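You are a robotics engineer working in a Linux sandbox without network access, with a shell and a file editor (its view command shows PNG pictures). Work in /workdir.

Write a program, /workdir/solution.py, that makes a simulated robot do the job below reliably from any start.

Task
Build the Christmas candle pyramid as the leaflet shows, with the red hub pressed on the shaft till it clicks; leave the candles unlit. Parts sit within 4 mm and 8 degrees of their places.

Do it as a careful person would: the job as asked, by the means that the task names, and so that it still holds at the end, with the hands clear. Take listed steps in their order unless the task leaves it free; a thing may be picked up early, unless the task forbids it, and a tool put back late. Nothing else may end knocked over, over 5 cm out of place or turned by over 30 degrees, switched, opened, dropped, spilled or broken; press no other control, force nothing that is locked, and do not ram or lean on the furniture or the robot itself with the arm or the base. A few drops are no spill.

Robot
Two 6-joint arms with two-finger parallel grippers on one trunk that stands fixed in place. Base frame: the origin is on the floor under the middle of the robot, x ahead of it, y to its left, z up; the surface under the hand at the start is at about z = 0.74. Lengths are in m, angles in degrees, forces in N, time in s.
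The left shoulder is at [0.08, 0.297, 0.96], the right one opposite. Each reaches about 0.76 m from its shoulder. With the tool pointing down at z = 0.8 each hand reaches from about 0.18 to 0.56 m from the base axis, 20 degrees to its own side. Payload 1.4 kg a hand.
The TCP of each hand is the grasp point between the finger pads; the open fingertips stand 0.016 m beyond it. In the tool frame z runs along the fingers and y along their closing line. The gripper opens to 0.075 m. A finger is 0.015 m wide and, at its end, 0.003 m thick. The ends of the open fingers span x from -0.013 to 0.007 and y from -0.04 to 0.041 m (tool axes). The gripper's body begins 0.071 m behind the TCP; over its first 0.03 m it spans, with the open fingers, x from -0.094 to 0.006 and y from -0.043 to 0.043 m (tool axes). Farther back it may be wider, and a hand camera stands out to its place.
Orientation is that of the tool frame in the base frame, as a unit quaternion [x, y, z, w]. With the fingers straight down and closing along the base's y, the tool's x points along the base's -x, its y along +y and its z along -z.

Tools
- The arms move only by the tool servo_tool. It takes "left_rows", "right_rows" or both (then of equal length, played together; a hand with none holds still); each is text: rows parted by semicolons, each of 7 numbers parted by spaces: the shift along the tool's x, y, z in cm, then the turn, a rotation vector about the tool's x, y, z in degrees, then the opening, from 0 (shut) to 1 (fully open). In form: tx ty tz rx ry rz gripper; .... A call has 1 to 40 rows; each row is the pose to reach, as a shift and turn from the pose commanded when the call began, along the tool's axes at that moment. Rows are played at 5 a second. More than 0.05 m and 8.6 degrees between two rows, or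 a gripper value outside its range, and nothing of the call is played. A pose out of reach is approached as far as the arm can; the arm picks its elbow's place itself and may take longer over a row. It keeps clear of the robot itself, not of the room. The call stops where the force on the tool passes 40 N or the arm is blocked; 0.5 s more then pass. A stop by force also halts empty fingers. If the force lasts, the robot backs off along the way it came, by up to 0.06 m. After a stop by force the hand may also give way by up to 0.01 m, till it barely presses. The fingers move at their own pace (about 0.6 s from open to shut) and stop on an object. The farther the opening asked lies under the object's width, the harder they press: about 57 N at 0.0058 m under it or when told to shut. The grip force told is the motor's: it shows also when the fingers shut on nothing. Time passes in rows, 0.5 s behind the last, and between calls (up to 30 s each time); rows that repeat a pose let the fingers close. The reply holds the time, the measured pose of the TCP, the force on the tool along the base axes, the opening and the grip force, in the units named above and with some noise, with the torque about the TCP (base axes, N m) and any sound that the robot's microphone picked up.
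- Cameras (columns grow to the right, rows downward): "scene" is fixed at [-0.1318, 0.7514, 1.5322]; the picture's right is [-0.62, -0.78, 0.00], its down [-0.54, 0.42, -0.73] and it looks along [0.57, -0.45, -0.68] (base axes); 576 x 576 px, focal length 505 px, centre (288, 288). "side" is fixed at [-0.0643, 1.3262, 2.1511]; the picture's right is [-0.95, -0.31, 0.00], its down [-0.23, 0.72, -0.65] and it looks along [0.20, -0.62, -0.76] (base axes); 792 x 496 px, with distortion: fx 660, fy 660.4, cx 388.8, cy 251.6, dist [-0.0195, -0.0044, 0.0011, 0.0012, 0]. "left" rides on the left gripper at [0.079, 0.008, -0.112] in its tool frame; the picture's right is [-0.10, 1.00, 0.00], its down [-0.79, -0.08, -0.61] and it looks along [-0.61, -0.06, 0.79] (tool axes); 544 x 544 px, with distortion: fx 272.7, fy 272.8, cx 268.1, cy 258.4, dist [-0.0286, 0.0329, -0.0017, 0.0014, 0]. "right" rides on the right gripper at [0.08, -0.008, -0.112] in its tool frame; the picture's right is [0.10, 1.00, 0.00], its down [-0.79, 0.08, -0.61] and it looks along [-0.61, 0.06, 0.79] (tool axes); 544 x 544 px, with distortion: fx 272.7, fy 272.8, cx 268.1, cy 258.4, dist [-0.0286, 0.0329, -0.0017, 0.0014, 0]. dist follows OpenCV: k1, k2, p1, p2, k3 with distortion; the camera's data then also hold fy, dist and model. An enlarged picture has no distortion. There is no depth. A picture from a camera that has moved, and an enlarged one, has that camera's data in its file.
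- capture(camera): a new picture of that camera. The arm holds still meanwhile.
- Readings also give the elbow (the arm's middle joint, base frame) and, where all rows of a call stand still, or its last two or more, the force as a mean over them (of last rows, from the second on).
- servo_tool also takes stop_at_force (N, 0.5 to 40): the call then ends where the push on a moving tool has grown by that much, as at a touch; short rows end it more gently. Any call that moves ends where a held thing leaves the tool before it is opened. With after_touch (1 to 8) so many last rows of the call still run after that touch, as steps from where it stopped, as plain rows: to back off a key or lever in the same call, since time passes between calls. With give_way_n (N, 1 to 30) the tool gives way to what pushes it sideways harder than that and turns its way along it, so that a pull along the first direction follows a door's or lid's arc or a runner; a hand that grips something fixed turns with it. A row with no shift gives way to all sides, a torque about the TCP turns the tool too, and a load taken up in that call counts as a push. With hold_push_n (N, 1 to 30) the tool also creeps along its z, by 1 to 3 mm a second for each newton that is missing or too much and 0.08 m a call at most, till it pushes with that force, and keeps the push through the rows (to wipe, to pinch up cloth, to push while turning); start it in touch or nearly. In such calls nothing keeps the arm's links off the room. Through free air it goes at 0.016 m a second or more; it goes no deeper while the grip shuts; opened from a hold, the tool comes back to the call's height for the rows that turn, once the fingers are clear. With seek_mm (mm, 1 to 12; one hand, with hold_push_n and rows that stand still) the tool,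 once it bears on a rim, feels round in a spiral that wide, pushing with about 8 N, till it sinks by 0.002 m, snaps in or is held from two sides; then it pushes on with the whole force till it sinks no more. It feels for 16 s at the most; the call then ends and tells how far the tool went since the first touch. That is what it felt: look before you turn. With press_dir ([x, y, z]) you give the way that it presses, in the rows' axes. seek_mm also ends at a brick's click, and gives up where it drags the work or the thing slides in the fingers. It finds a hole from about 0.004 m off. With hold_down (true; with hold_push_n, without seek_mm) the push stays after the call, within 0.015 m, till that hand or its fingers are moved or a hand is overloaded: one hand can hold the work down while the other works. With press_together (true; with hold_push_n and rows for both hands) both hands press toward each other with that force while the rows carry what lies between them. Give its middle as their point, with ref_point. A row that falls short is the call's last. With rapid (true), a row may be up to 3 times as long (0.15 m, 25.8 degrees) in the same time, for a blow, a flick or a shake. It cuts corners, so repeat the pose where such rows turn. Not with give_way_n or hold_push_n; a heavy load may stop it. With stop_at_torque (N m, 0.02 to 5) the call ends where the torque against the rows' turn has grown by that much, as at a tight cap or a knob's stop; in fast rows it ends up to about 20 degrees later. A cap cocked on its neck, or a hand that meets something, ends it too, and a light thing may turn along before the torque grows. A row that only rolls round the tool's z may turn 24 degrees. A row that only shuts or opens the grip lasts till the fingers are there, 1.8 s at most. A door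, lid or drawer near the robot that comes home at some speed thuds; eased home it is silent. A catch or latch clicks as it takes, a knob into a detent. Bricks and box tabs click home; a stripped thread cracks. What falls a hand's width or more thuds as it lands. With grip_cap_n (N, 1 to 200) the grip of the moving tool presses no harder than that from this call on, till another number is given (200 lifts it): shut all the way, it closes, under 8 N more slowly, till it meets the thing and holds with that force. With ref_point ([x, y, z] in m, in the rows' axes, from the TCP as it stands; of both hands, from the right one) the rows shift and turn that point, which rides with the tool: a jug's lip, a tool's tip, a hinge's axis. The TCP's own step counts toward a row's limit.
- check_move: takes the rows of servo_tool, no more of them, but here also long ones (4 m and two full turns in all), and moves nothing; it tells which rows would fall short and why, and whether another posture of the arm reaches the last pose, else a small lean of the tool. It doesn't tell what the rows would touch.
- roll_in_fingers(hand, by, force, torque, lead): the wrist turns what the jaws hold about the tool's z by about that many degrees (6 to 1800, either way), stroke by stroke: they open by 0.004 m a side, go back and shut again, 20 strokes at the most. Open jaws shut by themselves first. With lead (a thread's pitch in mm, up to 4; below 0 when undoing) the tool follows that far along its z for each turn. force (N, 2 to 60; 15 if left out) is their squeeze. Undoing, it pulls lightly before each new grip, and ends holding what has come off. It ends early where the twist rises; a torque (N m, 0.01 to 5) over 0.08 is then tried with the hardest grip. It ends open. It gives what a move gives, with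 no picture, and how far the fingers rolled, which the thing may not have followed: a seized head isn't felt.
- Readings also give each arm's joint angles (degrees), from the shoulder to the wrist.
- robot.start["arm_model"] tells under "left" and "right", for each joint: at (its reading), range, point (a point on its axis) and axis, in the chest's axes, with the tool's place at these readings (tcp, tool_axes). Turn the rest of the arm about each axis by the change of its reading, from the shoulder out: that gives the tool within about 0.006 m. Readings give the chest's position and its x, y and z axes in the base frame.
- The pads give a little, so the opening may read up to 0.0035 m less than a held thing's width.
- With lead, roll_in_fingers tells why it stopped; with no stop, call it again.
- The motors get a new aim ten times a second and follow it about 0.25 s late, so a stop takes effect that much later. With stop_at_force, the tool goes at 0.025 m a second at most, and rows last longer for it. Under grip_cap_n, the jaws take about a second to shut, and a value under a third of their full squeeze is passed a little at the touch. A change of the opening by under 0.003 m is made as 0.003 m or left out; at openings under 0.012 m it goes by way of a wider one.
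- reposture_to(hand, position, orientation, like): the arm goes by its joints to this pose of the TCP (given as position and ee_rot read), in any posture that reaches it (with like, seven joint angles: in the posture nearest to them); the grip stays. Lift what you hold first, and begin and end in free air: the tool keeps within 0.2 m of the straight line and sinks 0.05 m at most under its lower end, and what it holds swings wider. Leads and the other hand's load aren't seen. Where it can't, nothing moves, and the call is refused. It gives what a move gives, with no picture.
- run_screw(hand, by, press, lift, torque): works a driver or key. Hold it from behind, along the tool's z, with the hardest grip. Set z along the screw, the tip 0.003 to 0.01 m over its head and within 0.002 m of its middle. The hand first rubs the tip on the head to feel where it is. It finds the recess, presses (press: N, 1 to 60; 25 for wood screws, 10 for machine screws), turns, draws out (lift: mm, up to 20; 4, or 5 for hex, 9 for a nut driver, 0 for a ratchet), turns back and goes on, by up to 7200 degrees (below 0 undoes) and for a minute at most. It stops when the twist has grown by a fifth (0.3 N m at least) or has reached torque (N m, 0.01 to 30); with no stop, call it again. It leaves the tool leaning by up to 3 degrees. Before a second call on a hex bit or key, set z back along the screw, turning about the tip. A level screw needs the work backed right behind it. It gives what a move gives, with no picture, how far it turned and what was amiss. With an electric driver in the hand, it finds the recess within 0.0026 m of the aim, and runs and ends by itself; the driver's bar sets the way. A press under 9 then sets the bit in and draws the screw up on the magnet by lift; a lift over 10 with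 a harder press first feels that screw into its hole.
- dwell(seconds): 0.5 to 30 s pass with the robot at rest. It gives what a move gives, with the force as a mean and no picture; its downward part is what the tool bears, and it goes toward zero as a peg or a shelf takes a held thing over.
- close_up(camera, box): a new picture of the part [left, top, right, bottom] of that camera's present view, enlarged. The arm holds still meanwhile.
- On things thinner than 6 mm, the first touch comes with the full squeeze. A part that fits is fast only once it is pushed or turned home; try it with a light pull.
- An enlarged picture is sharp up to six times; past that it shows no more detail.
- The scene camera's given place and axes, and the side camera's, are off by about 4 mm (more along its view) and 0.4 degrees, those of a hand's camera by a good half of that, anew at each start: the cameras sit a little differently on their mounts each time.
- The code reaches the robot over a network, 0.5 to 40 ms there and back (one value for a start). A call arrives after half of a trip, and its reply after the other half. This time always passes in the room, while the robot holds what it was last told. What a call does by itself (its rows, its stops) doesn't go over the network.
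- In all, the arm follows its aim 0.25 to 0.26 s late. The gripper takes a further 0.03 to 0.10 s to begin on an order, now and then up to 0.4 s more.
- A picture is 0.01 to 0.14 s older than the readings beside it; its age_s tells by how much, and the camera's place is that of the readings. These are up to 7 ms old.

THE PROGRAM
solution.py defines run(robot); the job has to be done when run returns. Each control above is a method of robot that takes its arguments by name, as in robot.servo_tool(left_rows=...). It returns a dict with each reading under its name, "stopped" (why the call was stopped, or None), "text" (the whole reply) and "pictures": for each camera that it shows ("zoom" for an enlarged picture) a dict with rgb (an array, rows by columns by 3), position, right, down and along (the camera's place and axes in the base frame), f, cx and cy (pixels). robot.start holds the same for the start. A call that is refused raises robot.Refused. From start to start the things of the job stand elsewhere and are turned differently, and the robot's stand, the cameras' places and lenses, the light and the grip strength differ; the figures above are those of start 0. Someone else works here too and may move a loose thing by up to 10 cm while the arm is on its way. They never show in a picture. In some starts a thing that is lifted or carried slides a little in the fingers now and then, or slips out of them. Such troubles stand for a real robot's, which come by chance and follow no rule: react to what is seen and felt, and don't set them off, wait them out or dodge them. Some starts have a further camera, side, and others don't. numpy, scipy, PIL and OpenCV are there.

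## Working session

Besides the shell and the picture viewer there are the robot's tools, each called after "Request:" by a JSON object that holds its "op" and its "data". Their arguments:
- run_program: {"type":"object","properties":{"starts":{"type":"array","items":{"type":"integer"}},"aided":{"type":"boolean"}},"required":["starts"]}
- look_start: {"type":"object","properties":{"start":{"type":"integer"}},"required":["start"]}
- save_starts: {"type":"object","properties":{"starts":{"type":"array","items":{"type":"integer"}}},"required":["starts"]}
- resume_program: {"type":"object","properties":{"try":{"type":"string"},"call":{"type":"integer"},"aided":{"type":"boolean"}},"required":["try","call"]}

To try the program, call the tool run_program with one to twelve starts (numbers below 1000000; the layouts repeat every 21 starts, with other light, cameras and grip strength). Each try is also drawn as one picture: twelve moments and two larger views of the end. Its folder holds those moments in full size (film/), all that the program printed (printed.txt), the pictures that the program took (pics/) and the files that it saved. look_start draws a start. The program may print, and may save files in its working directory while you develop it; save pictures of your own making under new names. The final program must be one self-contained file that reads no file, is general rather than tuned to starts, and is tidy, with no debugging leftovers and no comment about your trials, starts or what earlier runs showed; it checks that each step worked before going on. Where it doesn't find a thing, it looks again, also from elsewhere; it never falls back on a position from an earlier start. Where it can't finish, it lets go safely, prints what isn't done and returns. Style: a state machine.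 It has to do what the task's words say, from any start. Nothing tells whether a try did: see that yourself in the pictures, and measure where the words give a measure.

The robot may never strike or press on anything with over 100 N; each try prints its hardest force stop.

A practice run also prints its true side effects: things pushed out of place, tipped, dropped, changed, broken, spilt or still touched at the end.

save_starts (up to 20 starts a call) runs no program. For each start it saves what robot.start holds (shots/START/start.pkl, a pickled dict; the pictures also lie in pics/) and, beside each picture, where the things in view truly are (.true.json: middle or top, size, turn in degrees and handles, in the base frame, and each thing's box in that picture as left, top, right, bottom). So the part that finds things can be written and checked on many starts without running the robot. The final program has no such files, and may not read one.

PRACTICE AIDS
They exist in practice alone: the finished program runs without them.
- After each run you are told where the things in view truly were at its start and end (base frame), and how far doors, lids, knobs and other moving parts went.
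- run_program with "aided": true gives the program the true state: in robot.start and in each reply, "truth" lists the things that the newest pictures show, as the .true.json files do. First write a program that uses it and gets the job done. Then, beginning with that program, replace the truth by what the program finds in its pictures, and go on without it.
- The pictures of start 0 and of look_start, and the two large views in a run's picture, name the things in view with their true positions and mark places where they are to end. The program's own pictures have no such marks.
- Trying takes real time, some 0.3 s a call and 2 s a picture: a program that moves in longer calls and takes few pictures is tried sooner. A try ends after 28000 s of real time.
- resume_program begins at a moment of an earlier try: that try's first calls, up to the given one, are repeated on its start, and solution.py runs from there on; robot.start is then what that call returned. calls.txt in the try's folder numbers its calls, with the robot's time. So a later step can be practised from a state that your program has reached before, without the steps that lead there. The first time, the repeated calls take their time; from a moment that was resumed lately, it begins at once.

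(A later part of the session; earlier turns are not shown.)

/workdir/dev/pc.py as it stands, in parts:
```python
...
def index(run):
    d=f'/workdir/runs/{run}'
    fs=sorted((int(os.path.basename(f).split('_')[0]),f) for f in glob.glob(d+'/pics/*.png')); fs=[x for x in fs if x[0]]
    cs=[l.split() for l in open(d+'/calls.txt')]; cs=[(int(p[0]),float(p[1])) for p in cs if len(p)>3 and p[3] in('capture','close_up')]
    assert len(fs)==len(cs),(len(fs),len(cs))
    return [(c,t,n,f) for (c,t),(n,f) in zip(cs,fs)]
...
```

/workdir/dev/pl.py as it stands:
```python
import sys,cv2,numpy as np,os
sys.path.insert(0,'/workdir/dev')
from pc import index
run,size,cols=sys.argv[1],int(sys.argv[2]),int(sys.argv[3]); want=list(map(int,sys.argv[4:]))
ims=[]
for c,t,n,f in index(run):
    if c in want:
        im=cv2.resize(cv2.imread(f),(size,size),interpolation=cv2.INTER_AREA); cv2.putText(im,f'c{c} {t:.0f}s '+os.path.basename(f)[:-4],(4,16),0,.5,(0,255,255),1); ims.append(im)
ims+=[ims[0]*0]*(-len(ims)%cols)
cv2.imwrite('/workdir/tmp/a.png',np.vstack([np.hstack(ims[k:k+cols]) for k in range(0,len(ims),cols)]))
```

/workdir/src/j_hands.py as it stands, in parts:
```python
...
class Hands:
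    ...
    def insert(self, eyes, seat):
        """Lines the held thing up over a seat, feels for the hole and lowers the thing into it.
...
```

```bash
cd /workdir; cat src/i_grips.py; cat src/c_parts.py
```

```text
# ---------------------------------------------------------------------------------------------
# Choosing grips: which hand takes a part how, and whether it has to be handed over on the way.
# Scores are lengths, about the room that a grip leaves; 0 or less means that it won't do.
# ---------------------------------------------------------------------------------------------

BACK_OFF = 35 * MM
TAKE_GAP, LEAVE_GAP = 16 * MM, 9 * MM
GOOD = 4.5 * MM
MOST_PUSH = 30
SCORE = operator.attrgetter('score')
Grip = collections.namedtuple('Grip', 'arm G width opening score index')
Route = collections.namedtuple('Route', 'score thing grips posture turn')
NO_ROUTE = Route(0, None, [], None, 0)


def softened(scores):
    """Keeps poor scores in their order and above 0."""
    return 0.7 * MM * np.logaddexp(0, scores / (0.7 * MM))


def rate(space, T, openings, lift, watch=None, least=1.5 * MM):
    """Scores hand poses by reach and clearance, there, lifted and on the way in. The camera should see watch."""
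    arm = space.arm
    q, room = arm.angles(np.array([T, shifted(T, EZ * lift), *(T @ pose((0, 0, -BACK_OFF * share)) for share in (1, 0.25, 0.55))]))
    room, lean = room.min(0), np.arccos(np.clip(-T[:, 2, 2], -1, 1))
    fine = room > 0.04
    if watch is not None:
        seen = apply(inv(T @ arm.camera.local), watch)
        fine &= (np.abs(seen[:, :2]) < 0.8 * seen[:, 2:]).all(1)
    clear = np.where(fine, 9 * MM, least)
    for opening, stage in itertools.product(np.unique(openings[fine]), q):
        i = np.flatnonzero((openings == opening) & (clear > least))
        clear[i] = np.minimum(clear[i], space.clearance(stage[i], opening))
    comfort = 4 * np.minimum(room / 0.25, 1) - 5 * np.maximum(lean - 45 * DEG, 0) - 2 * np.abs(q[0, :, 4]) ** 2
    return np.where(clear > least, softened(clear + comfort * MM), 0)


def both(a, b):
    return np.where(np.minimum(a, b) > 0, np.minimum(a, b) * 0.8 + (a + b) * 0.1, 0)


def less(scores, costs):
    return np.where(scores > 0, softened(scores - costs), 0)


def buried(world, thing):
    """Whether lifting the thing would lift another."""
    skins = [apply(other.T, other.shape.skin) for other in world.things if other is not thing and other not in thing.chain()]
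    points = apply(inv(shifted(thing.T, np.outer((10, 18, 26), EZ) * MM)), np.vstack(skins))
    return thing.shape.distance(points).min() < -0.5 * MM


def grip_of(arm, kind, scores, i, gap=TAKE_GAP):
    return Grip(arm, kind.grasps[i], kind.widths[i], kind.widths[i] + gap, scores[i], i)


class Meetings:
    """Finds postures in which one hand can take a thing from the other, with at least so much room between the hands."""

    def __init__(self, world, thing, least):
        self.world, self.thing, self.least = world, thing, least
        self.spaces = {arm: world.space(arm, [thing], alone=True) for arm in world.arms}
        self.offers = {}
        for arm in world.arms:
            side = np.sign(arm.root[1])
            axes = tool_axes(*(grid.ravel() * DEG for grid in np.meshgrid(
                -side * np.arange(-30, 121, 30), np.arange(0, 101, 20), np.arange(-120, 121, 30))))
            nearest = max(0.34, inv(arm.stand)[0, 3] - 0.19)
            spots = vec(*itertools.product((nearest, nearest + 0.07), (-0.06, 0.06), (0.85, 0.92, 0.99)))
            T = (arm.stand @ pose(spots[:, None], axes)).reshape(-1, 4, 4)
            q, room = arm.angles(T)
            self.offers[arm] = T[room > 0.15], q[room > 0.15], room[room > 0.15]

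    def apart(self, a, b):
        """The gap between the hands, the second on its way in; none if a camera comes near the other hand's body."""
        points = hand_points(a.arm, a.width + LEAVE_GAP, 'skin')
        ways = [inv(b.G @ pose((0, 0, -b_back))) @ a.G @ pose((0, 0, -a_back))
                for a_back, b_back in ((0, 0), (0.015, 0), (0, 0.015), (BACK_OFF, 0), (0, BACK_OFF))]
        points = apply(np.float32(ways), np.float32(points))
        palm, stalk = np.cumsum([len(solid.shape.skin) for solid in a.arm.solids()[:2]])
        cameras = (b.arm.hand.shape.distance(points[:, palm:stalk]),
                   b.arm.stalk.shape.distance(points[:, :stalk] - np.float32(b.arm.stalk.local[:3, 3])))
        return hand_distance(b.arm, points, b.opening).min() * (min(map(np.min, cameras)) > FAR - MM)

    def find(self, a, b):
        """The score and the posture of the giver, for the giver's grip a and the taker's b."""
        a = a._replace(G=self.thing.kind.squared(a.G, a.width))
        apart = self.apart(a, b)
        if apart < self.least:
            return 0, None
        T, q, room = self.offers[a.arm]
        taker = T @ inv(a.G) @ b.G
        r, other_room = b.arm.angles(np.array([taker, taker @ pose((0, 0, -BACK_OFF))]))
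        room = np.minimum(room, other_room.min(0))
        merit = np.minimum(room, 0.3) - 0.1 * (q[:, 4] ** 2 + r[0, :, 4] ** 2) - 0.5 * T[:, 2, 3] - 0.05 * (T[:, 2, 2] + taker[:, 2, 2])
        order = np.argsort(-merit)
        order = order[room[order] > 0.1][:36]
        for i in np.array_split(order, 3) if len(order) else ():
            clear = np.min([
                self.spaces[a.arm].clearance(q[i], a.width + LEAVE_GAP, (self.thing.shape, inv(a.G))),
                self.spaces[b.arm].clearance(r[0, i], b.opening),
                self.spaces[b.arm].clearance(r[1, i], b.opening),
                *arms_apart(hull(a.arm, q[i], a.width + LEAVE_GAP), hull(b.arm, r[:, i], b.opening)) - 3 * MM], 0)
            if (clear > 13 * MM).any():
                best = i[np.argmax(clear > 13 * MM)]
                return min(apart - 2 * MM, 9 * MM) + 4 * MM * min(room[best] / 0.25, 1), q[best]
        return 0, None


class Router:
    """Finds the grips that bring one of some like things into one of some seats.
    The seats come round to the hand if the pivot, which carries them, is first turned.
    In a tight place the fingers open less, may graze what lies beside the thing, come nearer to the other hand's
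    and may hold a paddle by its blade between two passes."""

    def __init__(self, world, things, seats, pivot, earlier, tight=False):
        self.gap, self.least = (LEAVE_GAP, -1.5 * MM) if tight else (TAKE_GAP, 1.5 * MM)
        self.earlier = [grip.index for grip in earlier.grips if grip.index is not None]
        self.world, self.things, self.seats, self.pivot, self.tight = world, things, seats, pivot, tight
        self.kind, self.holder = things[0].kind, world.holder(things[0])
        self.taking, self.leaving = functools.cache(self.taking), functools.cache(self.leaving)

    def taking(self, arm, thing, turn=0.0):
        """A score for each of the kind's grasps, to pick the thing up. Askew ones would jam it in a slot."""
        kind, space = self.kind, self.after(turn, arm, [thing])[0]
        scores = rate(space, thing.T @ kind.grasps, kind.widths + self.gap, 25 * MM, least=self.least)
        return scores * thing.promise(*thing.dead_ends) * (kind.square | (thing.T[2, 2] < 0.97) | (thing.T[2, 3] < 4 * MM))

    def after(self, turn, arm, skip):
        """The room for a hand, and the poses of the seats, once the pivot has been turned."""
        before = self.pivot.local
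        self.pivot.local = before @ pose(rotation=rz(turn))
        space, places = self.world.space(arm, skip, alone=True), [seat.T for seat in self.seats]
        self.pivot.local = before
        return space, places

    def uncovering(self, turns):
        """The turn after which the pivot's load is least in the way of a hand that takes one of the things; 0 if none helps."""
        def merit(turn):
            return max(np.mean([self.taking(arm, thing, turn + slip * DEG).max() for slip in (-6, 0, 6)])
                       for arm in self.world.arms for thing in self.things) * (1 - abs(turn) / 20)

        return max([0.0] + turns, key=merit)

    def spoils(self, route):
        """Whether a route's turn would get in the way of its first grip."""
        grip = route.grips[0]
        space = self.after(route.turn, grip.arm, [route.thing])[0]
        return rate(space, route.thing.T @ grip.G[None], vec(grip.opening), 25 * MM, least=-1.5 * MM)[0] < 0.9 * route.score

    def placing(self, arm, G, widths, turn):
        """Scores for grasps at each of the seats."""
        space, places = self.after(turn, arm, self.things if len(self.things) == 1 else [])
        scores = np.array([rate(space, T @ G, widths + LEAVE_GAP, seat.depth + seat.rise, T[:3, 3]) for seat, T in zip(self.seats, places)])
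        hidden = np.array([seat.hidden(apply(G, arm.camera.local[:3, 3])) for seat in self.seats])
        return less(scores * self.kind.goes_in(widths), (5 * hidden + (1.5 + abs(turn) if turn else 0)) * MM)

    def leaving(self, arm, turn):
        """A score for each of the kind's grasps, to put the thing into the best of the seats."""
        kind = self.kind
        scores = self.placing(arm, kind.squared(kind.grasps, kind.widths), kind.widths, turn).max(0)
        alike = scores.reshape(-1, len(kind.likes), len(kind.spins) // len(kind.likes))
        return np.broadcast_to(alike.max(1, keepdims=True), alike.shape).ravel()

    def seating(self, turn):
        """For the thing in the hand: the best score, its seat and the hand's pose there."""
        G = self.kind.likes @ inv(self.holder.held.local)
        scores = self.placing(self.holder, G, np.full(len(G), self.holder.width), turn)
        k, i = np.unravel_index((scores * self.world.rng.uniform(0.97, 1, scores.shape)).argmax(), scores.shape)
        return scores[k, i], self.seats[k], self.seats[k].T @ G[i]

    def direct(self, turns):
        """The best route in one hand."""
        if self.holder:
            return max((Route(self.seating(turn)[0], self.holder.held, [], None, turn) for turn in turns), key=SCORE)
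        best = NO_ROUTE
        for arm, thing, turn in itertools.product(self.world.arms, self.things, turns):
            if self.taking(arm, thing).any():
                scores = less(both(self.taking(arm, thing), self.leaving(arm, turn)), self.kind.costs)
                i = (scores * self.world.rng.uniform(0.95 if not thing.failures else 0.6, 1, len(scores))).argmax()
                best = max(best, Route(scores[i], thing, [grip_of(arm, self.kind, scores, i, self.gap)], None, turn), key=SCORE)
        return best

    def sample(self, arm, scores, count, gap=TAKE_GAP):
        """The grips of the earlier route and some varied others, the better ones the likelier."""
        scores = less(scores, self.kind.costs)
        lots = scores / (1.5 * MM) + self.world.rng.gumbel(size=len(scores)) + 99 * np.isin(np.arange(len(scores)), self.earlier)
        order = np.argsort(-lots)
        return [grip_of(arm, self.kind, scores, i, gap) for i in order[scores[order] > 0][:count]]

    def passing(self, passes, turns):
        """The best route with so many passes from hand to hand. Its posture is the giver's at the first."""
        world, kind, holder, best = self.world, self.kind, self.holder, NO_ROUTE
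        for thing, first in itertools.product(self.things, [holder] if holder else world.arms):
            if best.score > GOOD or not (holder or self.taking(first, thing).any()):
                continue
            meetings = Meetings(world, thing, (3.5 if holder and self.tight else 5) * MM)
            last = world.other(first) if passes % 2 else first
            ends = np.array([self.leaving(last, turn) for turn in turns])
            givers = ([Grip(first, inv(thing.local), first.width, None, 13 * MM, None)] if holder else
                      self.sample(first, self.taking(first, thing), 12, self.gap))
            takers = self.sample(last, ends.max(0) * kind.square * thing.promise(), (300 if passes == 1 else 30) if holder else 16)
            middles = [grip for fit, count in ((kind.square, 150), (kind.by_blade(kind.widths), 40 * self.tight))
                       for grip in self.sample(world.other(first), 13 * MM * fit * thing.promise(), count)]
            known = {}
            for chain in sorted(itertools.product(givers, *[middles] * (passes - 1), takers), key=lambda chain: -min(map(SCORE, chain))):
                score = min(map(SCORE, chain))
                if best.score and score <= best.score + 0.7 * MM:
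                    break
                for a, b in zip(chain, chain[1:]):
                    if score > best.score:
                        if (id(a), id(b)) not in known:
                            known[id(a), id(b)] = meetings.find(a, b)
                        score = min(score, known[id(a), id(b)][0])
                if score > best.score:
                    best = Route(score, thing, chain, known[id(chain[0]), id(chain[1])][1], turns[ends[:, chain[-1].index].argmax()])
        return best

    def best(self, turns, good):
        """The simplest route that is good enough, or else the best, unless a simpler one is about as good."""
        best = NO_ROUTE
        for passes, some in itertools.product((0, 1, 2), ([0.0], [0.0] + turns)[:1 + bool(turns)]):
            if best.score < max(good - passes * MM, 1e-6):
                route = self.passing(passes, some) if passes else self.direct(some)
                best = route if route.score > 1.25 * best.score else best
        return best


def steering(carrier, turn, shift):
    """The motion that turns a carrier about its upright axis and shifts it."""
    return shifted(turned(pose(), rz(turn), carrier.T[:3, 3]), shift)


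def stroke(world, handles, carrier, turn, shift):
    """The handle and the grip on it that take a free hand farthest through such a motion, and the share that they do."""
    best = (0, 0, None, None)
    count = math.ceil(max(abs(turn) / SPIN, norm(shift) / (10 * MM)))
    for handle, arm in itertools.product(handles, [arm for arm in world.arms if not arm.held]):
        if best[:2] > (1, GOOD):
            break
        kind = handle.kind
        T, costs = handle.T @ kind.grasps, 2 * kind.costs
        scores = rate(world.space(arm, [handle], alone=True), T, kind.widths + TAKE_GAP, 0) * kind.square
        space = world.space(arm, world.riders(carrier), alone=True)
        for k in range(1, count + 1):
            i = np.flatnonzero(scores > 3 * MM)
            if len(i):
                moved = steering(carrier, turn * k / count, shift * k / count) @ T[i]
                scores[i] = np.minimum(scores[i], rate(space, moved, kind.widths[i] + LEAVE_GAP, 0))
                j = np.argmax(np.where(scores > 3 * MM, scores * world.rng.uniform(0.9, 1, len(scores)) - costs, -1))
                if scores[j] > 3 * MM and (k / count, scores[j] - costs[j]) > best[:2]:
                    best = k / count, scores[j] - costs[j], handle, grip_of(arm, kind, scores, j)
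    return best[2], best[3], best[0]


def pressing_grip(world, thing):
    """The grip on a thing's best hold in which a push down bends the soft wrist least."""
    kind, best = thing.kind, (0, None)
    for arm in world.arms:
        T = thing.T @ kind.grasps
        scores = rate(world.space(arm, [thing], alone=True), T, kind.widths + TAKE_GAP, 0)
        for i in np.flatnonzero((scores > 0) & (kind.widths == kind.widths[0])):
            q = arm.angles(T[i])[0]
            lead = arm.lead(q, -EZ * MOST_PUSH)
            if arm.angles(arm.pose_at(q + lead))[1] > 0:
                merit = softened(scores[i]) ** 0.3 / (norm(lead[3:]) + 4 * DEG)
                best = max(best, (merit, grip_of(arm, kind, scores, i)), key=operator.itemgetter(0))
    return best[1]


def resting_pose(world, arm):
    """A pose of the hand in which the held thing lies as low as it can, just above a free spot of the tray
    that is easy to reach, and would roll along the table rather than off it."""
    thing, space = arm.held, world.space(arm, alone=True)
    axes = tool_axes(*(grid.ravel() * DEG for grid in np.meshgrid(np.arange(-90, 91, 30), np.arange(-15, 76, 10), np.arange(-90, 91, 45))))
    turns = pose(rotation=axes) @ thing.local
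    lowest, middle = apply(turns, thing.shape.corners)[..., 2].min(1), apply(turns, thing.shape.centre)
    spots = vec(*itertools.product(np.arange(-160, -29, 26), np.arange(-320, 321, 32), [2])) * MM
    openness = np.minimum(norm(spots[:, None, :2] - thinned(space.cloud, 10 * MM)[:, :2]).min(1) - thing.shape.radius, 40 * MM)
    spots, openness = (column[np.argsort(-openness)[:60]] for column in (spots, openness))
    T = pose(spots[:, None] - with_z(middle[:, :2], 0) - np.outer(lowest, EZ), axes).reshape(-1, 4, 4)
    q, room = arm.angles(np.array([T, shifted(T, EZ * 20 * MM), T @ pose((0, 0, -BACK_OFF))]))
    rolling = 12 * MM * np.abs(turns[:, 1, 2]) + 0.1 * np.abs(spots[:, :1] + 60 * MM)
    cost = (middle[:, 2] - lowest - 0.3 * openness[:, None] + rolling).ravel() + 5 * MM * T[:, 2, 2] + 2 * MM / np.maximum(room.min(0), 1e-3)
    order = np.argsort(cost)
    for some in np.array_split(order[room.min(0)[order] > 0.05][:3000], 100):
        some = some[space.clearance(q[0, some], arm.width + LEAVE_GAP) > 2 * MM]
        some = some[space.clearance(q[1, some], arm.width, arm.load()) > 12 * MM]
        if len(some):
            return T[some[0]]
    raise NoWay('no free spot on the tray')


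# ---------------------------------------------------------------------------------------------
# The kit. The world frame is the tray's: origin on its top, x away from the robot, y to the left.
# ---------------------------------------------------------------------------------------------

TABLE_EDGE = -265 * MM
STEM_HEIGHT, ARM_HEIGHT = 18.3 * MM, 4.5 * MM
PADS = vec(-3, 0, 6) * MM


def tray_shape():
    """The board with its racks for pillars, candles, figures and paddles."""
    s = Shape(2.5, 4.5).box(-212, 129.6, -380, 380, -9, 0, TRAY, foot=False)
    s.box(-102, -74, -290, -124, 0, 12, TRAY).box(-176, -148, -215, -39, 0, 12, TRAY).box(-178, -146, -16, 128, 0, 10, TRAY)
    for y in (0, 56, 112):
        s.disc((-162, y), 3.5, 10, HOLE, TRAY)
    for x in (-140.1, -4.1):
        s.box(x - 12.9, x + 12.7, 153, 337, 0, 20, TRAY).box(x + 44.2, x + 49.8, 153, 337, 0, 19.8, TRAY)
        for y in (170, 245, 320):
            s.mark(rectangle(x - 6.1, x + 6.1, y - 3.9, y + 3.9), 20, HOLE, TRAY)
    return s.done()


def base_shape():
    s = Shape(1.5, 5).prism(ring(102.7 / math.cos(math.pi / 8), 8, math.pi / 8), 0, 18, TEAK)
    for centre in ring(73.5, 4, math.pi / 4):
        s.disc(centre, 4.6, 18, HOLE, TEAK)
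    for centre in ring(85, 4):
        s.disc(centre, 7.4, 18, HOLE, BRASS).disc(centre, 15, 18, BRASS, TEAK)
    return s.disc((0, 0), 4.2, 18, HOLE, BRASS).disc((0, 0), 8, 18, BRASS, TEAK).done(4)


def cross_shape():
    s = Shape()
    for k in range(2):
        s.prism(rectangle(-85.2, 85.2, -10.7, 10.7, 5.5), 0, 9, TEAK, pose(rotation=rz((k + 0.5) * math.pi / 2)))
    for centre in ring(73.5, 4, math.pi / 4):
        s.disc(centre, 5, 9, HOLE, TEAK).disc(centre, 5, 0, HOLE, TEAK, -1)
    s.lathe([(17, 0), (17, 9), (13.7, 11.5), (13.7, 22.5), (12.2, 24)], TEAK)
    return s.disc((0, 0), 4.9, 24, HOLE, TEAK).disc((0, 0), 4.9, 0, HOLE, TEAK, -1).done(4)


def turntable_shape():
    s = Shape().lathe([(55.9, 13.9), (55.9, 23.05)], WHITE, creases=(1,))
    s.lathe([(2.5, 0), (3.7, 2), (3.7, 13.9)], PINE)
    s.lathe([(4, 23.05), (4, 163), (3, 164), (2.5, 164), (2.5, 177.6), (1.3, 180)], PINE)
    for centre in ring(35, 3, math.pi):
        s.disc(centre, 3.4, 23.05, HOLE, WHITE)
    return s.done(3)


def hub_shape():
    s = Shape().lathe([(27, 0), (28.9, 2), (28.9, 20)], RED, creases=(2,))
    s.lathe([(7, 20), (5, 24), (8, 31), (6.2, 36.6), (4.2, 38)], RED)
    for k in range(6):
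        s.mark(rectangle(13.2, 24.8, -3.7, 3.7) @ rz(k * math.pi / 3)[:2, :2].T, 20, HOLE, RED)
    return s.done(6)


def pillar_shape():
    half = [(8, 10), (8, 24.3), (5.6, 28.5), (7.6, 33.3), (5.6, 38.5), (7.5, 48.5)]
    return Shape().lathe([(2.6, 0), (4, 1.8), (4, 10)] + half + [(r, 136 - z) for r, z in half[::-1]]
                         + [(4, 126), (4, 135), (2.5, 137)], PINE).done()


def candle_shape():
    return Shape(glossy=True).lathe([(5.8, 0), (7, 1.5), (7, 66), (1.3, 74)], RED).done()


def tree_shape():
    s = Shape().lathe([(1.8, 0), (3, 1.2), (3, 7), (9, 7), (9, 10), (4.5, 10), (4.5, 15)], PINE)
    return s.lathe([(15, 15), (15, 23.6), (10.5, 28), (12, 28), (12, 36.7), (7.7, 41), (9, 41), (9, 49.7), (5, 54),
                    (6, 54), (0.7, 67)], GREEN).done()


def snowman_shape():
    """It faces along x."""
    s = Shape().lathe([(1.8, 0), (3, 1.2), (3, 7)], PINE)
    s.lathe([(8.6, 7), (11.9, 10.8), (13.7, 15), (14, 19.2), (13.2, 23.5), (11, 27.7), (8.6, 30.2)], WHITE)
    s.lathe([(9.2, 30.2), (9.2, 32.6)], RED).lathe([(8, 32.6), (9.5, 35.4), (10, 38.4), (9.4, 41.7), (7.6, 45)], WHITE)
    for radius, angle, z in ((14.6, 0, 19), (13.5, 0, 24.5), (10, 21, 42), (10, -21, 42)):
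        s.spot(polar(radius, angle * DEG, z), HOLE)
    for radius in (11, 12, 13, 14):
        s.spot(vec(radius, 0, 38.5), ORANGE)
    return s.lathe([(11, 45), (11, 47.4), (7, 47.4), (7, 59)], BLACK).done()


def paddle_shape():
    """Origin at the middle of the tenon's end; x along the stem, z up."""
    along = pose((0, 0, 0), vec((0, 0, 1), (1, 0, 0), (0, 1, 0)))
    s = Shape().prism(rectangle(-5, 5, 13, 23.7, 0.7), -5.1, 56.7, PINE, along, sharp=False)
    s.box(-5.1, 5.1, -3.1, 3.1, 0, 13, PINE, sharp=False)
    half = vec((52.3, 9), (96, 21.8), (99.5, 21.4), (102.4, 19.4), (106.8, 12.8), (110.7, 4.7))
    s.prism(np.vstack([half * (1, -1), half[::-1]]), -1, 1, PINE, pose((0, 0, 18.3), rx(30.5 * DEG)), sharp=False)
    return s.done()


def finger_shape(side):
    """The finger on the tool's +y or -y side, measured from its pad."""
    s = Shape(1.5)
    cuts = [with_z(rectangle(back, 6, *sorted((side * inner, side * outer))), z) for z, back, inner, outer in
            ((14.5, -6.4, 0, 2.7), (-12, -30, 0.9, 7.1), (-50, -64, 2.7, 23.2), (-63.5, -97, 2.7, 24.5))]
    for upper, lower in zip(cuts, cuts[1:]):
        s.loft(lower, upper, BLACK, sharp=False, foot=False, lid=upper is cuts[0])
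    s.box(-97, 7, *sorted((side * -8, side * 25)), -72, -63.5)
    return s.done()


def palm_shape():
    """The gripper's body and motor."""
    s = Shape(grain=7).box(-95, 7, -44, 44, -92, -64).box(-95, -70, -16, 16, -112, -92)
    return s.prism(ring(30, 12, 0, (-44, 0)), -196, -92).done()


def camera_shape():
    """The hand camera on its stalk, in the tool's axes but from the lens."""
    s = Shape().box(-98, 0, -6, 6, -18, -6)
    return s.box(-12, 12, -14, 14, -26, -3, frame=pose(rotation=ry(-38 * DEG))).done()
```

```bash
cd /workdir; export OMP_NUM_THREADS=1 OPENBLAS_NUM_THREADS=1; ls runs/046_start191 | head -20; grep -n -B14 -A3 "final" runs/046_start191/dev.txt | sed -n 75,150p | cut -c1-200; grep -h "confirm pillar" runs/046_*/dev.txt | head -60
```

```text
calls.txt
ck0047.pkl
ck0084.pkl
ck0101.pkl
ck0141.pkl
ck0178.pkl
ck0215.pkl
ck0252.pkl
ck0290.pkl
ck0327.pkl
ck0364.pkl
ck0446.pkl
ck0465.pkl
ck0501.pkl
ck0521.pkl
ck0557.pkl
ck0597.pkl
ck0635.pkl
ck0672.pkl
ck0689.pkl
301-== plan call 215 cpu 78
--
329-       pillar    0.87/467  -0.3   0.0   0.3  -0.0  -0.1   0.0 | sd   0.3   0.2   0.4   1.1   0.3   1.9
330-       base      0.95/443  -0.0   0.2  -0.0   0.0   0.0   0.0 | sd   0.1   0.3   0.0   0.0   0.0   0.1
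331-   at [ 1.16 -0.63 -5.62] [-0.11  0.09  0.  ] short [ 1.07 -0.72 -0.75] [ 1.55 -0.64  1.83]
332-     look 57 tray 0.92/315 | l  -0.3   0.0   0.2   0.0  -0.1   0.0 m0 | r   0.0   0.0   0.1  -0.0  -0.0   0.0 m0
333-       pillar    0.85/463  -0.1   0.0   0.2  -0.0  -0.0   0.0 | sd   0.3   0.2   0.4   1.1   0.3   1.9
334-       base      0.94/430  -0.0   0.0  -0.0   0.0   0.0   0.0 | sd   0.1   0.3   0.0   0.0   0.0   0.1
335-   at [-0.53  0.24  2.8 ] [-0.09  0.11  0.  ] short [-0.01 -0.06 -1.02] [-6.71  2.87 -0.92]
336-     look 58 tray 0.91/322 | l   0.3   0.6   0.9  -0.1  -0.2   0.1 m2 | r  -0.0  -0.0   0.0  -0.0  -0.0   0.0 m0
337-       pillar    0.85/441   0.0  -0.1   0.2   0.0   0.0  -0.0 | sd   0.3   0.2   0.4   1.2   0.3   2.0
338-       base      0.96/413   0.0  -0.2  -0.0   0.0   0.0  -0.0 | sd   0.1   0.3   0.0   0.0   0.0   0.1
339-   at [-0.    0.13 10.43] [ 0.06  0.04 -0.  ] short [0.98 0.67 0.81] [-6.4   1.76  2.28]
340-     look 59 tray 0.90/557 | l  -0.4  -0.9  -0.5   0.0   0.0  -0.1 m3 | r   0.0   0.2  -0.1   0.0   0.0   0.0 m1
341-       pillar    0.82/498  -0.0   0.9  -0.9  -0.2  -0.1  -0.1 | sd   0.3   0.4   0.3   0.3   0.2   6.2
342-       base      0.94/803   0.1   0.3  -0.0   0.0   0.0   0.0 | sd   0.1   0.2   0.0   0.0   0.0   0.1
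343:   final [-0.49  0.28  0.37  0.34  0.14 -0.  ] at [52.46 51.69  7.63]
344-== verify call 252 cpu 83
345-== choose call 252 cpu 83
346-== plan call 252 cpu 83
--
375-       pillar    0.85/499  -0.0   0.0   0.2  -0.0  -0.1   0.0 | sd   0.3   0.2   0.5   1.5   0.3   1.6
376-       base      0.96/301  -0.1   0.1   0.0  -0.0   0.0   0.1 | sd   0.1   0.3   0.0   0.0   0.0   0.1
377-   at [-0.95 -0.46 -4.93] [ 0.06  0.09 -0.  ] short [ 0.1  -0.77  0.56] [ 0.3  -0.21 -0.2 ]
378-     look 65 tray 0.92/263 | r  -0.0   0.5   0.7   0.1  -0.0   0.0 m1 | l  -0.0  -0.0   0.0  -0.0  -0.0   0.0 m0
379-       pillar    0.86/495   0.1   0.0  -0.0  -0.0   0.0   0.0 | sd   0.3   0.2   0.5   1.5   0.3   1.6
380-       base      0.94/300   0.0  -0.1  -0.0  -0.0   0.0  -0.0 | sd   0.2   0.4   0.0   0.0   0.0   0.1
381-   at [-0.62 -0.6   1.22] [ 0.11  0.02 -0.  ] short [-0.22 -0.48 -0.81] [4.73 2.05 3.26]
382-     look 66 tray 0.88/256 | r   0.0   0.5   0.9   0.1  -0.1   0.0 m1 | l  -0.0  -0.0   0.0  -0.0  -0.0   0.0 m0
383-       pillar    0.88/461   1.8  -0.0  -1.6   0.0   1.2  -0.0 | sd   0.3   0.2   0.5   1.5   0.3   1.6
384-       base      0.95/275   0.0  -0.1  -0.0  -0.0   0.0   0.0 | sd   0.2   0.4   0.0   0.0   0.0   0.1
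385-   at [ 0.25  0.16 10.29] [ 0.66 -0.43 -0.  ] short [-0.62 -0.59  1.86] [ 0.28 -0.21  0.8 ]
386-     look 67 tray 0.91/597 | r  -0.6   0.9  -0.6  -0.1   0.1   0.0 m3 | l  -0.1  -0.0  -0.0  -0.0  -0.0   0.0 m0
387-       pillar    0.83/502  -0.0   0.1  -1.1   0.3  -0.2   0.0 | sd   0.3   0.4   0.3   0.3   0.2   6.2
388-       base      0.92/523   0.1  -0.1  -0.0   0.0   0.0  -0.1 | sd   0.1   0.3   0.0   0.0   0.0   0.1
389:   final [-0.35 -0.09  0.35  0.19 -0.07 -0.  ] at [ 52.33 -51.88   7.65]
390-== verify call 290 cpu 88
391-== choose call 290 cpu 88
392-== plan call 290 cpu 88
--
420-       pillar    0.85/477   0.1  -0.0  -0.2   0.0  -0.0  -0.0 | sd   0.2   0.2   0.3   1.3   0.3   1.7
421-       base      0.95/675   0.1  -0.0  -0.0  -0.0  -0.0   0.0 | sd   0.1   0.2   0.0   0.0   0.0   0.1
422-   at [-0.69  0.25 -5.51] [ 0.06  0.01 -0.  ] short [-0.55 -0.4  -0.45] [-0.16 -1.29  1.1 ]
423-     look 73 tray 0.84/469 | r   0.0   0.1  -0.5   0.1   0.1   0.1 m1 | l  -0.0   0.0   0.0   0.0  -0.0  -0.0 m0
424-       pillar    0.89/454  -0.0  -0.0   0.0   0.0  -0.1   0.0 | sd   0.3   0.2   0.4   1.3   0.3   1.8
425-       base      0.91/693   0.1  -0.2  -0.0  -0.0  -0.0  -0.0 | sd   0.2   0.2   0.0   0.0   0.0   0.1
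426-   at [-0.24  0.05  4.23] [-0.17  0.08  0.  ] short [-0.65  0.56  0.02] [-2.25 -1.52 -0.62]
427-     look 74 tray 0.84/446 | r   0.0   0.8   1.1   0.1  -0.2   0.1 m3 | l  -0.1   0.0   0.0   0.0   0.0  -0.0 m0
428-       pillar    0.87/455   0.0  -0.0   0.1   0.0  -0.1  -0.0 | sd   0.3   0.2   0.4   1.3   0.3   1.8
429-       base      0.91/721   0.0  -0.0  -0.0  -0.0   0.0   0.0 | sd   0.2   0.2   0.0   0.0   0.0   0.1
430-   at [ 0.37  0.4  10.23] [ 0.03  0.06 -0.  ] short [0.27 1.05 1.17] [-5.14 -2.71  3.15]
431-     look 75 tray 0.81/936 | r  -0.1   0.1  -0.4  -0.0   0.0   0.1 m1 | l  -0.1   0.1   0.0   0.0  -0.0   0.0 m1
432-       pillar    0.86/525  -0.1  -0.3  -0.8  -0.1   0.5  -0.0 | sd   0.2   0.3   0.2   0.2   0.2   6.2
433-       base      0.90/835  -0.2   0.0  -0.0  -0.0  -0.0  -0.0 | sd   0.1   0.2   0.0   0.0   0.0   0.1
434:   final [ 0.24  0.4   0.37 -0.02 -0.16 -0.  ] at [-52.21 -52.37   7.63]
435-== verify call 327 cpu 93
436-== choose call 327 cpu 93
437-== plan call 327 cpu 93
--
465-       pillar    0.76/302  -0.0  -0.0   0.1   0.0  -0.0  -0.0 | sd   0.3   0.2   0.3   1.3   0.5   1.8
466-       base      0.96/711   0.1  -0.0  -0.0   0.0   0.0   0.0 | sd   0.1   0.2   0.0   0.0   0.0   0.1
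467-   at [ 1.03 -1.28 -5.1 ] [-0.06  0.02  0.  ] short [ 0.62 -1.16 -0.42] [-3.32  2.89 -0.36]
468-     look 81 tray 0.91/376 | l  -0.2  -0.2  -0.4   0.0   0.0  -0.0 m0 | r  -0.0  -0.0   0.0   0.0   0.0  -0.0 m0
469-       pillar    0.81/279   0.0  -0.0  -0.2   0.0   0.0   0.0 | sd   0.3   0.2   0.3   1.3   0.5   1.8
470-       base      0.95/704  -0.0   0.1  -0.0   0.0  -0.0  -0.0 | sd   0.1   0.2   0.0   0.0   0.0   0.1
471-   at [0.14 0.24 3.62] [-0.26 -0.25  0.  ] short [-0.03  0.07 -0.2 ] [ 4.07 -1.7  -0.62]
472-     look 82 tray 0.90/372 | l   0.2  -0.5   0.5   0.0  -0.1  -0.1 m1 | r  -0.0   0.0   0.1   0.0   0.0  -0.0 m0
473-       pillar    0.74/282   0.0   0.1   0.0  -0.0  -0.0   0.0 | sd   0.3   0.2   0.3   1.4   0.5   1.9
474-       base      0.94/689   0.0  -0.0  -0.0  -0.0  -0.0   0.0 | sd   0.2   0.2   0.0   0.0   0.0   0.1
475-   at [ 0.47 -0.36 10.15] [-0.31 -0.01  0.  ] short [ 0.95 -0.82  0.57] [-0.3  -0.    5.09]
476-     look 83 tray 0.81/771 | l  -0.5  -0.9  -0.3   0.1   0.0  -0.1 m4 | r   0.2  -0.1   0.1   0.0   0.0   0.0 m1
477-       pillar    0.84/472  -0.0   0.2  -0.5  -0.5   0.0  -0.1 | sd   0.3   0.3   0.3   0.2   0.2   6.2
478-       base      0.96/959  -0.1  -0.0  -0.0  -0.0  -0.0   0.0 | sd   0.1   0.2   0.0   0.0   0.0   0.1
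479:   final [ 0.12  0.09  0.24  0.24 -0.02 -0.  ] at [-52.09  51.89   7.76]
480-== verify call 364 cpu 97
481-== choose call 364 cpu 97
   confirm pillar 0.74/147 [-0.03  0.41 -0.14  0.01  0.01 -0.02]
   confirm pillar 0.83/252 [ 0.13  0.13 -0.17  0.02 -0.01 -0.09]
   confirm pillar 0.82/272 [ 0.02 -0.13 -0.28  0.04 -0.01  0.02]
   confirm pillar 0.70/121 [ 0.33 -0.46 -0.72  0.   -0.02  0.1 ]
   confirm pillar 0.78/274 [-0.2   0.09 -0.18 -0.03 -0.02  0.08]
   confirm pillar 0.86/111 [ 0.28 -0.74 -0.01  0.01  0.    0.02]
   confirm pillar 0.71/114 [-0.69 -0.51  0.26 -0.03 -0.02 -0.02]
   confirm pillar 0.87/277 [-0.02 -0.38 -0.42 -0.03 -0.01 -0.07]
   confirm pillar 0.84/276 [-0.35  0.24 -0.01  0.01  0.01  0.01]
   confirm pillar 0.71/140 [-0.3  -0.62  0.28  0.01  0.01 -0.1 ]
   confirm pillar 0.76/123 [-0.22 -0.08  0.   -0.01  0.03 -0.1 ]
   confirm pillar 0.82/227 [-0.24  0.07  0.04 -0.02 -0.   -0.02]
   confirm pillar 0.75/95 [ 0.45 -0.31 -0.05 -0.01  0.   -0.03]
   confirm pillar 0.83/255 [ 0.04  0.27  0.01 -0.01 -0.    0.03]
   confirm pillar 0.87/274 [ 0.51  0.19 -0.65  0.02  0.   -0.06]
   confirm pillar 0.81/107 [-0.08 -0.03 -0.47 -0.01 -0.    0.  ]
   confirm pillar 0.84/308 [ 0.03  0.14 -0.56  0.04  0.    0.02]
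   confirm pillar 0.73/163 [-0.14  0.22 -0.05 -0.01  0.01 -0.05]
   confirm pillar 0.83/235 [ 0.34 -0.19 -0.64  0.01  0.    0.05]
   confirm pillar 0.78/77 [ 0.03 -0.53 -0.66  0.03  0.02 -0.22]
   confirm pillar 0.78/113 [ 0.99 -0.36  0.07  0.01  0.01  0.  ]
   confirm pillar 0.83/265 [ 0.4  -0.03 -0.83 -0.06 -0.01 -0.3 ]
   confirm pillar 0.79/114 [ 1.07 -0.37 -0.43 -0.01  0.   -0.01]
   confirm pillar 0.81/267 [ 0.41  0.45 -0.25 -0.06 -0.01  0.01]
   confirm pillar 0.75/234 [ 0.37  0.16  0.04 -0.03 -0.01  0.08]
   confirm pillar 0.78/267 [ 0.02 -0.27 -0.2   0.01  0.03  0.05]
   confirm pillar 0.65/158 [ 0.41 -0.26  0.05 -0.03 -0.01 -0.25]
   confirm pillar 0.74/123 [ 0.3   0.19 -0.19  0.02  0.01 -0.04]
   confirm pillar 0.77/222 [ 0.42  0.55  0.01 -0.04  0.02  0.35]
   confirm pillar 0.76/170 [ 0.1  -0.05 -0.01 -0.    0.03  0.04]
   confirm pillar 0.80/84 [ 0.82  0.05 -0.74 -0.03  0.01 -0.11]
   confirm pillar 0.72/119 [ 0.72  0.32 -0.05  0.02 -0.    0.08]
   confirm pillar 0.83/359 [-0.13 -0.15 -0.18  0.01  0.    0.04]
   confirm pillar 0.82/130 [ 0.17  0.37  0.22 -0.01  0.   -0.  ]
   confirm pillar 0.83/279 [-0.09  0.01 -0.01  0.    0.   -0.  ]
   confirm pillar 0.77/130 [-0.45 -0.54 -0.09  0.03  0.01 -0.04]
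   confirm pillar 0.87/511 [ 0.51 -0.06 -0.71 -0.    0.03 -0.03]
   confirm pillar 0.92/344 [-0.24 -0.14  0.16  0.02  0.01 -0.02]
   confirm pillar 0.88/361 [-0.05 -0.34 -0.12  0.02 -0.01 -0.03]
   confirm pillar 0.87/388 [ 0.11 -0.12 -0.1  -0.    0.01 -0.01]
   confirm pillar 0.75/185 [ 0.07  0.46  0.85  0.01  0.01 -0.03]
   confirm pillar 0.75/96 [ 0.46  0.08  0.52 -0.01  0.01 -0.07]
   confirm pillar 0.74/220 [-0.11 -0.44 -0.16 -0.02  0.02 -0.05]
   confirm pillar 0.78/105 [ 0.38 -0.54 -0.32 -0.    0.03  0.02]
   confirm pillar 0.79/195 [ 0.28  0.16 -0.45 -0.03 -0.    0.04]
   confirm pillar 0.71/168 [ 0.09 -0.16  0.29  0.02 -0.   -0.05]
   confirm pillar 0.81/109 [ 0.03  0.14  0.54 -0.03  0.    0.05]
   confirm pillar 0.81/282 [ 0.14  0.03  0.05  0.01 -0.04 -0.07]
   confirm pillar 0.82/110 [ 0.77  0.04  0.43  0.05 -0.01  0.08]
   confirm pillar 0.86/127 [ 0.35 -0.42 -0.22  0.01 -0.    0.02]
   confirm pillar 0.83/347 [ 0.11 -0.31 -0.28 -0.02  0.02  0.  ]
   confirm pillar 0.80/271 [ 0.46  0.4   0.3  -0.03  0.01 -0.07]
   confirm pillar 0.82/217 [ 0.5   0.6   0.13 -0.03  0.03 -0.13]
   confirm pillar 0.80/191 [ 0.32 -0.29 -0.16 -0.04  0.01 -0.01]
   confirm pillar 0.79/301 [-0.17 -0.45  0.22  0.01  0.03  0.05]
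   confirm pillar 0.82/123 [-0.3  -0.34 -0.05  0.01  0.    0.01]
```

View /workdir/runs/047_start239/film.png

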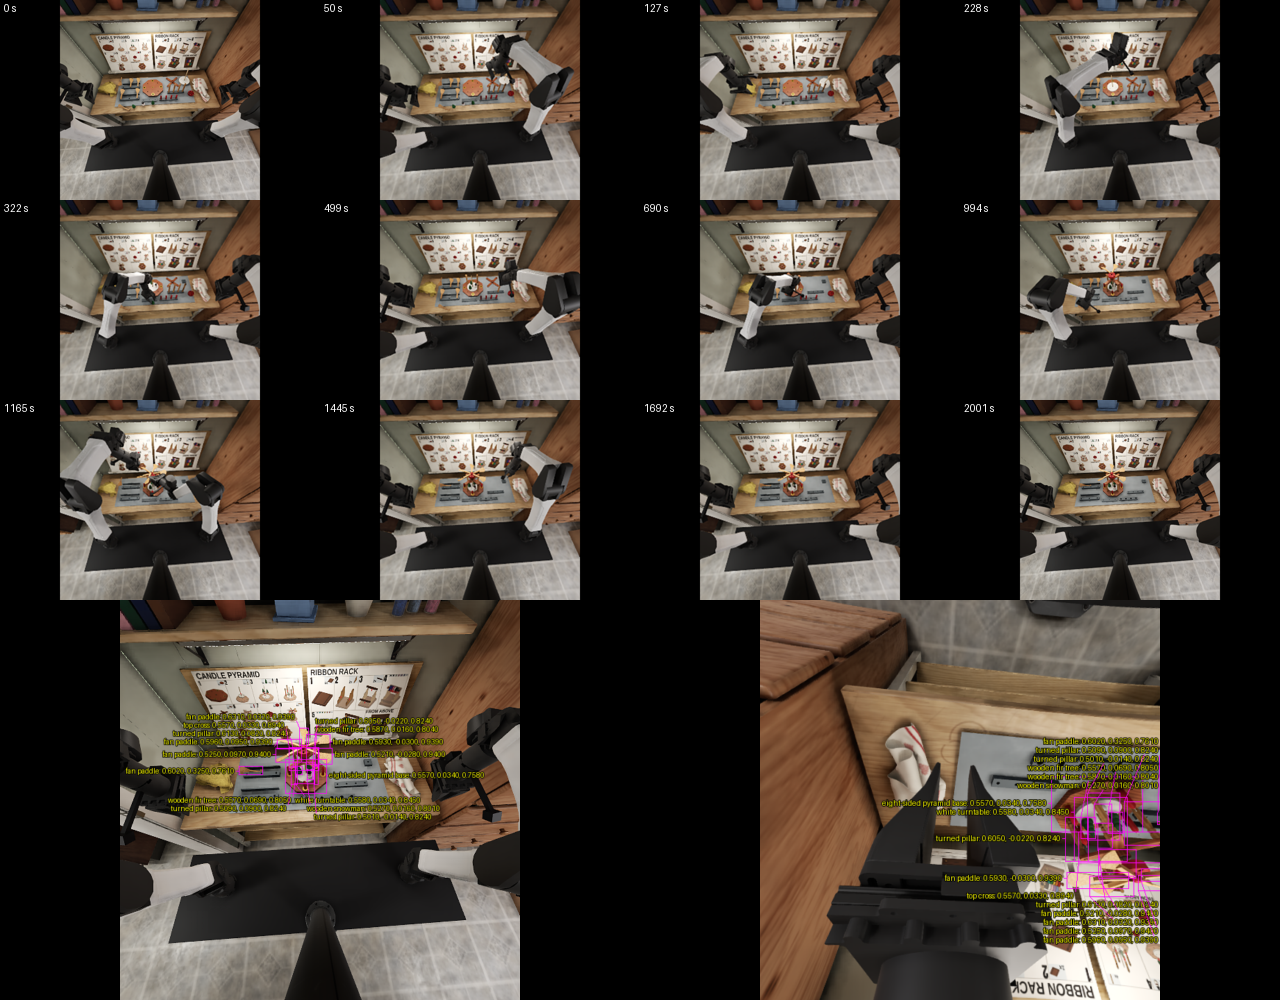

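```bash
cd /workdir; export OMP_NUM_THREADS=1 OPENBLAS_NUM_THREADS=1; python3 - <<'E'
import sys; sys.path.insert(0,'dev')
from pc import index
I=index('047_start239')
# list groups of pictures in time
last=None
for c,t,n,f in I:
    if t>900 and 'zoom' not in f: print(c,int(t),f.split('_')[-1][0],end=' | ')
E
```

```text
831 908 l | 832 908 r | 836 910 l | 840 913 l | 846 916 l | 851 918 l | 855 921 l | 859 924 l | 865 929 l | 866 929 r | 871 943 r | 877 947 r | 882 950 r | 886 953 r | 890 963 r | 891 963 l | 895 965 r | 899 968 r | 903 971 r | 909 975 r | 910 975 l | 915 989 l | 919 992 l | 923 995 l | 928 1010 l | 929 1010 r | 934 1012 l | 938 1015 l | 942 1018 l | 948 1022 l | 949 1022 r | 954 1043 l | 959 1046 l | 963 1049 l | 966 1057 l | 969 1061 r | 973 1064 r | 978 1068 r | 984 1091 r | 985 1091 l | 989 1092 r | 993 1095 r | 997 1098 r | 1003 1103 r | 1004 1103 l | 1009 1122 l | 1013 1125 l | 1016 1126 l | 1020 1129 l | 1023 1136 l | 1026 1140 r | 1032 1144 r | 1037 1148 r | 1042 1165 r | 1043 1165 l | 1047 1166 r | 1051 1169 r | 1055 1172 r | 1061 1177 r | 1062 1177 l | 1067 1191 l | 1071 1194 l | 1075 1196 l | 1081 1202 l | 1084 1214 l | 1089 1217 l | 1093 1219 l | 1097 1223 l | 1109 1245 l | 1112 1247 l | 1115 1250 l | 1118 1253 l | 1121 1255 l | 1124 1257 l | 1127 1263 l | 1133 1271 r | 1136 1274 r | 1139 1276 r | 1142 1278 r | 1145 1280 r | 1149 1304 l | 1153 1306 l | 1156 1307 l | 1159 1308 l | 1162 1309 l | 1165 1310 l | 1172 1322 l | 1175 1326 l | 1178 1328 l | 1181 1331 l | 1184 1333 l | 1187 1337 l | 1190 1341 l | 1196 1350 r | 1199 1353 r | 1202 1354 r | 1205 1357 r | 1208 1358 r | 1212 1371 l | 1218 1375 l | 1223 1377 l | 1228 1380 l | 1233 1382 l | 1238 1385 l | 1243 1387 l | 1248 1389 l | 1253 1392 l | 1258 1394 l | 1263 1397 l | 1268 1399 l | 1275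 1410 l | 1278 1413 l | 1281 1416 l | 1284 1419 l | 1287 1422 l | 1290 1425 l | 1293 1430 l | 1299 1438 r | 1302 1440 r | 1305 1442 r | 1308 1445 r | 1311 1449 r | 1315 1462 l | 1321 1465 l | 1326 1468 l | 1331 1470 l | 1336 1473 l | 1341 1475 l | 1346 1477 l | 1351 1480 l | 1356 1482 l | 1361 1485 l | 1366 1487 l | 1371 1489 l | 1378 1504 l | 1381 1506 l | 1384 1509 l | 1387 1512 l | 1390 1513 l | 1393 1517 l | 1396 1523 l | 1402 1532 r | 1405 1535 r | 1408 1539 r | 1411 1542 r | 1414 1545 r | 1417 1550 r | 1424 1572 l | 1427 1574 l | 1430 1576 l | 1433 1578 l | 1436 1580 l | 1439 1583 l | 1442 1587 l | 1448 1596 r | 1451 1602 r | 1454 1605 r | 1457 1608 r | 1460 1610 r | 1464 1623 l | 1468 1626 l | 1471 1627 l | 1474 1628 l | 1481 1639 l | 1484 1643 l | 1487 1646 l | 1490 1649 l | 1493 1651 l | 1496 1654 l | 1499 1660 l | 1505 1668 r | 1508 1672 r | 1511 1677 r | 1514 1679 r | 1517 1682 r | 1521 1696 l | 1527 1699 l | 1532 1702 l | 1537 1704 l | 1542 1707 l | 1547 1709 l | 1552 1711 l | 1557 1714 l | 1562 1716 l | 1567 1719 l | 1572 1721 l | 1577 1723 l | 1584 1735 l | 1587 1737 l | 1590 1740 l | 1593 1742 l | 1596 1745 l | 1599 1748 l | 1602 1752 l | 1608 1761 r | 1611 1765 r | 1614 1768 r | 1617 1770 r | 1620 1774 r | 1624 1788 l | 1630 1792 l | 1635 1794 l | 1640 1797 l | 1645 1799 l | 1648 1800 l | 1651 1801 l | 1654 1802 l | 1657 1803 l | 1660 1804 l | 1663 1805 l | 1667 1806 l | 1674 1818 l | 1677 1820 l | 1680 1825 l | 1683 1828 l | 1686 1830 l | 1689 1833 l | 1692 1838 l | 1698 1846 r | 1701 1852 r | 1704 1856 r | 1707 1858 r | 1710 1860 r | 1714 1875 l | 1720 1878 l | 1725 1881 l | 1730 1883 l | 1735 1886 l | 1740 1888 l | 1745 1891 l | 1750 1893 l | 1755 1895 l | 1760 1898 l | 1765 1900 l | 1770 1903 l | 1777 1914 l | 1780 1915 l | 1783 1923 l | 1786 1926 l |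 1789 1928 l | 1792 1933 l | 1795 1937 l | 1801 1946 r | 1804 1949 r | 1807 1951 r | 1810 1953 r | 1813 1955 r | 1816 1960 r | 1820 1975 l | 1826 1979 l | 1831 1982 l | 1836 1984 l | 1841 1987 l | 1844 1988 l | 1847 1988 l | 1850 1989 l | 1853 1990 l | 1856 1991 l | 1859 1992 l | 1862 1993 l | 
```

```bash
cd /workdir; export OMP_NUM_THREADS=1 OPENBLAS_NUM_THREADS=1; sed -n 1062,1104p runs/047_start239/calls.txt | tr '\n' ';'; python3 dev/pl.py 047_start239 408 4 1067 1068 1071 1072 1075 1076 1081 1082 1084 1085 1089 1090 1093 1094 1097 1098 1149 1150 1165 1166
```

```text
1062 1177.0 s capture;1063 1177.0 s close_up;1064 1177.1 s close_up;1065 1188.1 s servo_tool;1066 1191.7 s servo_tool;1067 1191.7 s capture;1068 1191.8 s close_up;1069 1193.3 s servo_tool;1070 1194.4 s servo_tool;1071 1194.4 s capture;1072 1194.5 s close_up;1073 1195.3 s servo_tool;1074 1196.1 s servo_tool;1075 1196.1 s capture;1076 1196.2 s close_up;1077 1197.4 s servo_tool;1078 1199.9 s servo_tool;1079 1201.1 s servo_tool;1080 1202.8 s servo_tool;1081 1202.9 s capture;1082 1202.9 s close_up;1083 1214.5 s servo_tool;1084 1214.5 s capture;1085 1214.5 s close_up;1086 1216.0 s servo_tool;1087 1216.7 s servo_tool;1088 1217.5 s servo_tool;1089 1217.5 s capture;1090 1217.6 s close_up;1091 1219.0 s servo_tool;1092 1219.7 s servo_tool;1093 1219.8 s capture;1094 1219.8 s close_up;1095 1221.5 s servo_tool;1096 1223.3 s servo_tool;1097 1223.3 s capture;1098 1223.4 s close_up;1099 1232.6 s servo_tool;1100 1234.2 s dwell;1101 1235.3 s servo_tool;1102 1236.4 s dwell;1103 1237.1 s reposture_to;1104 1238.2 s dwell;
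```

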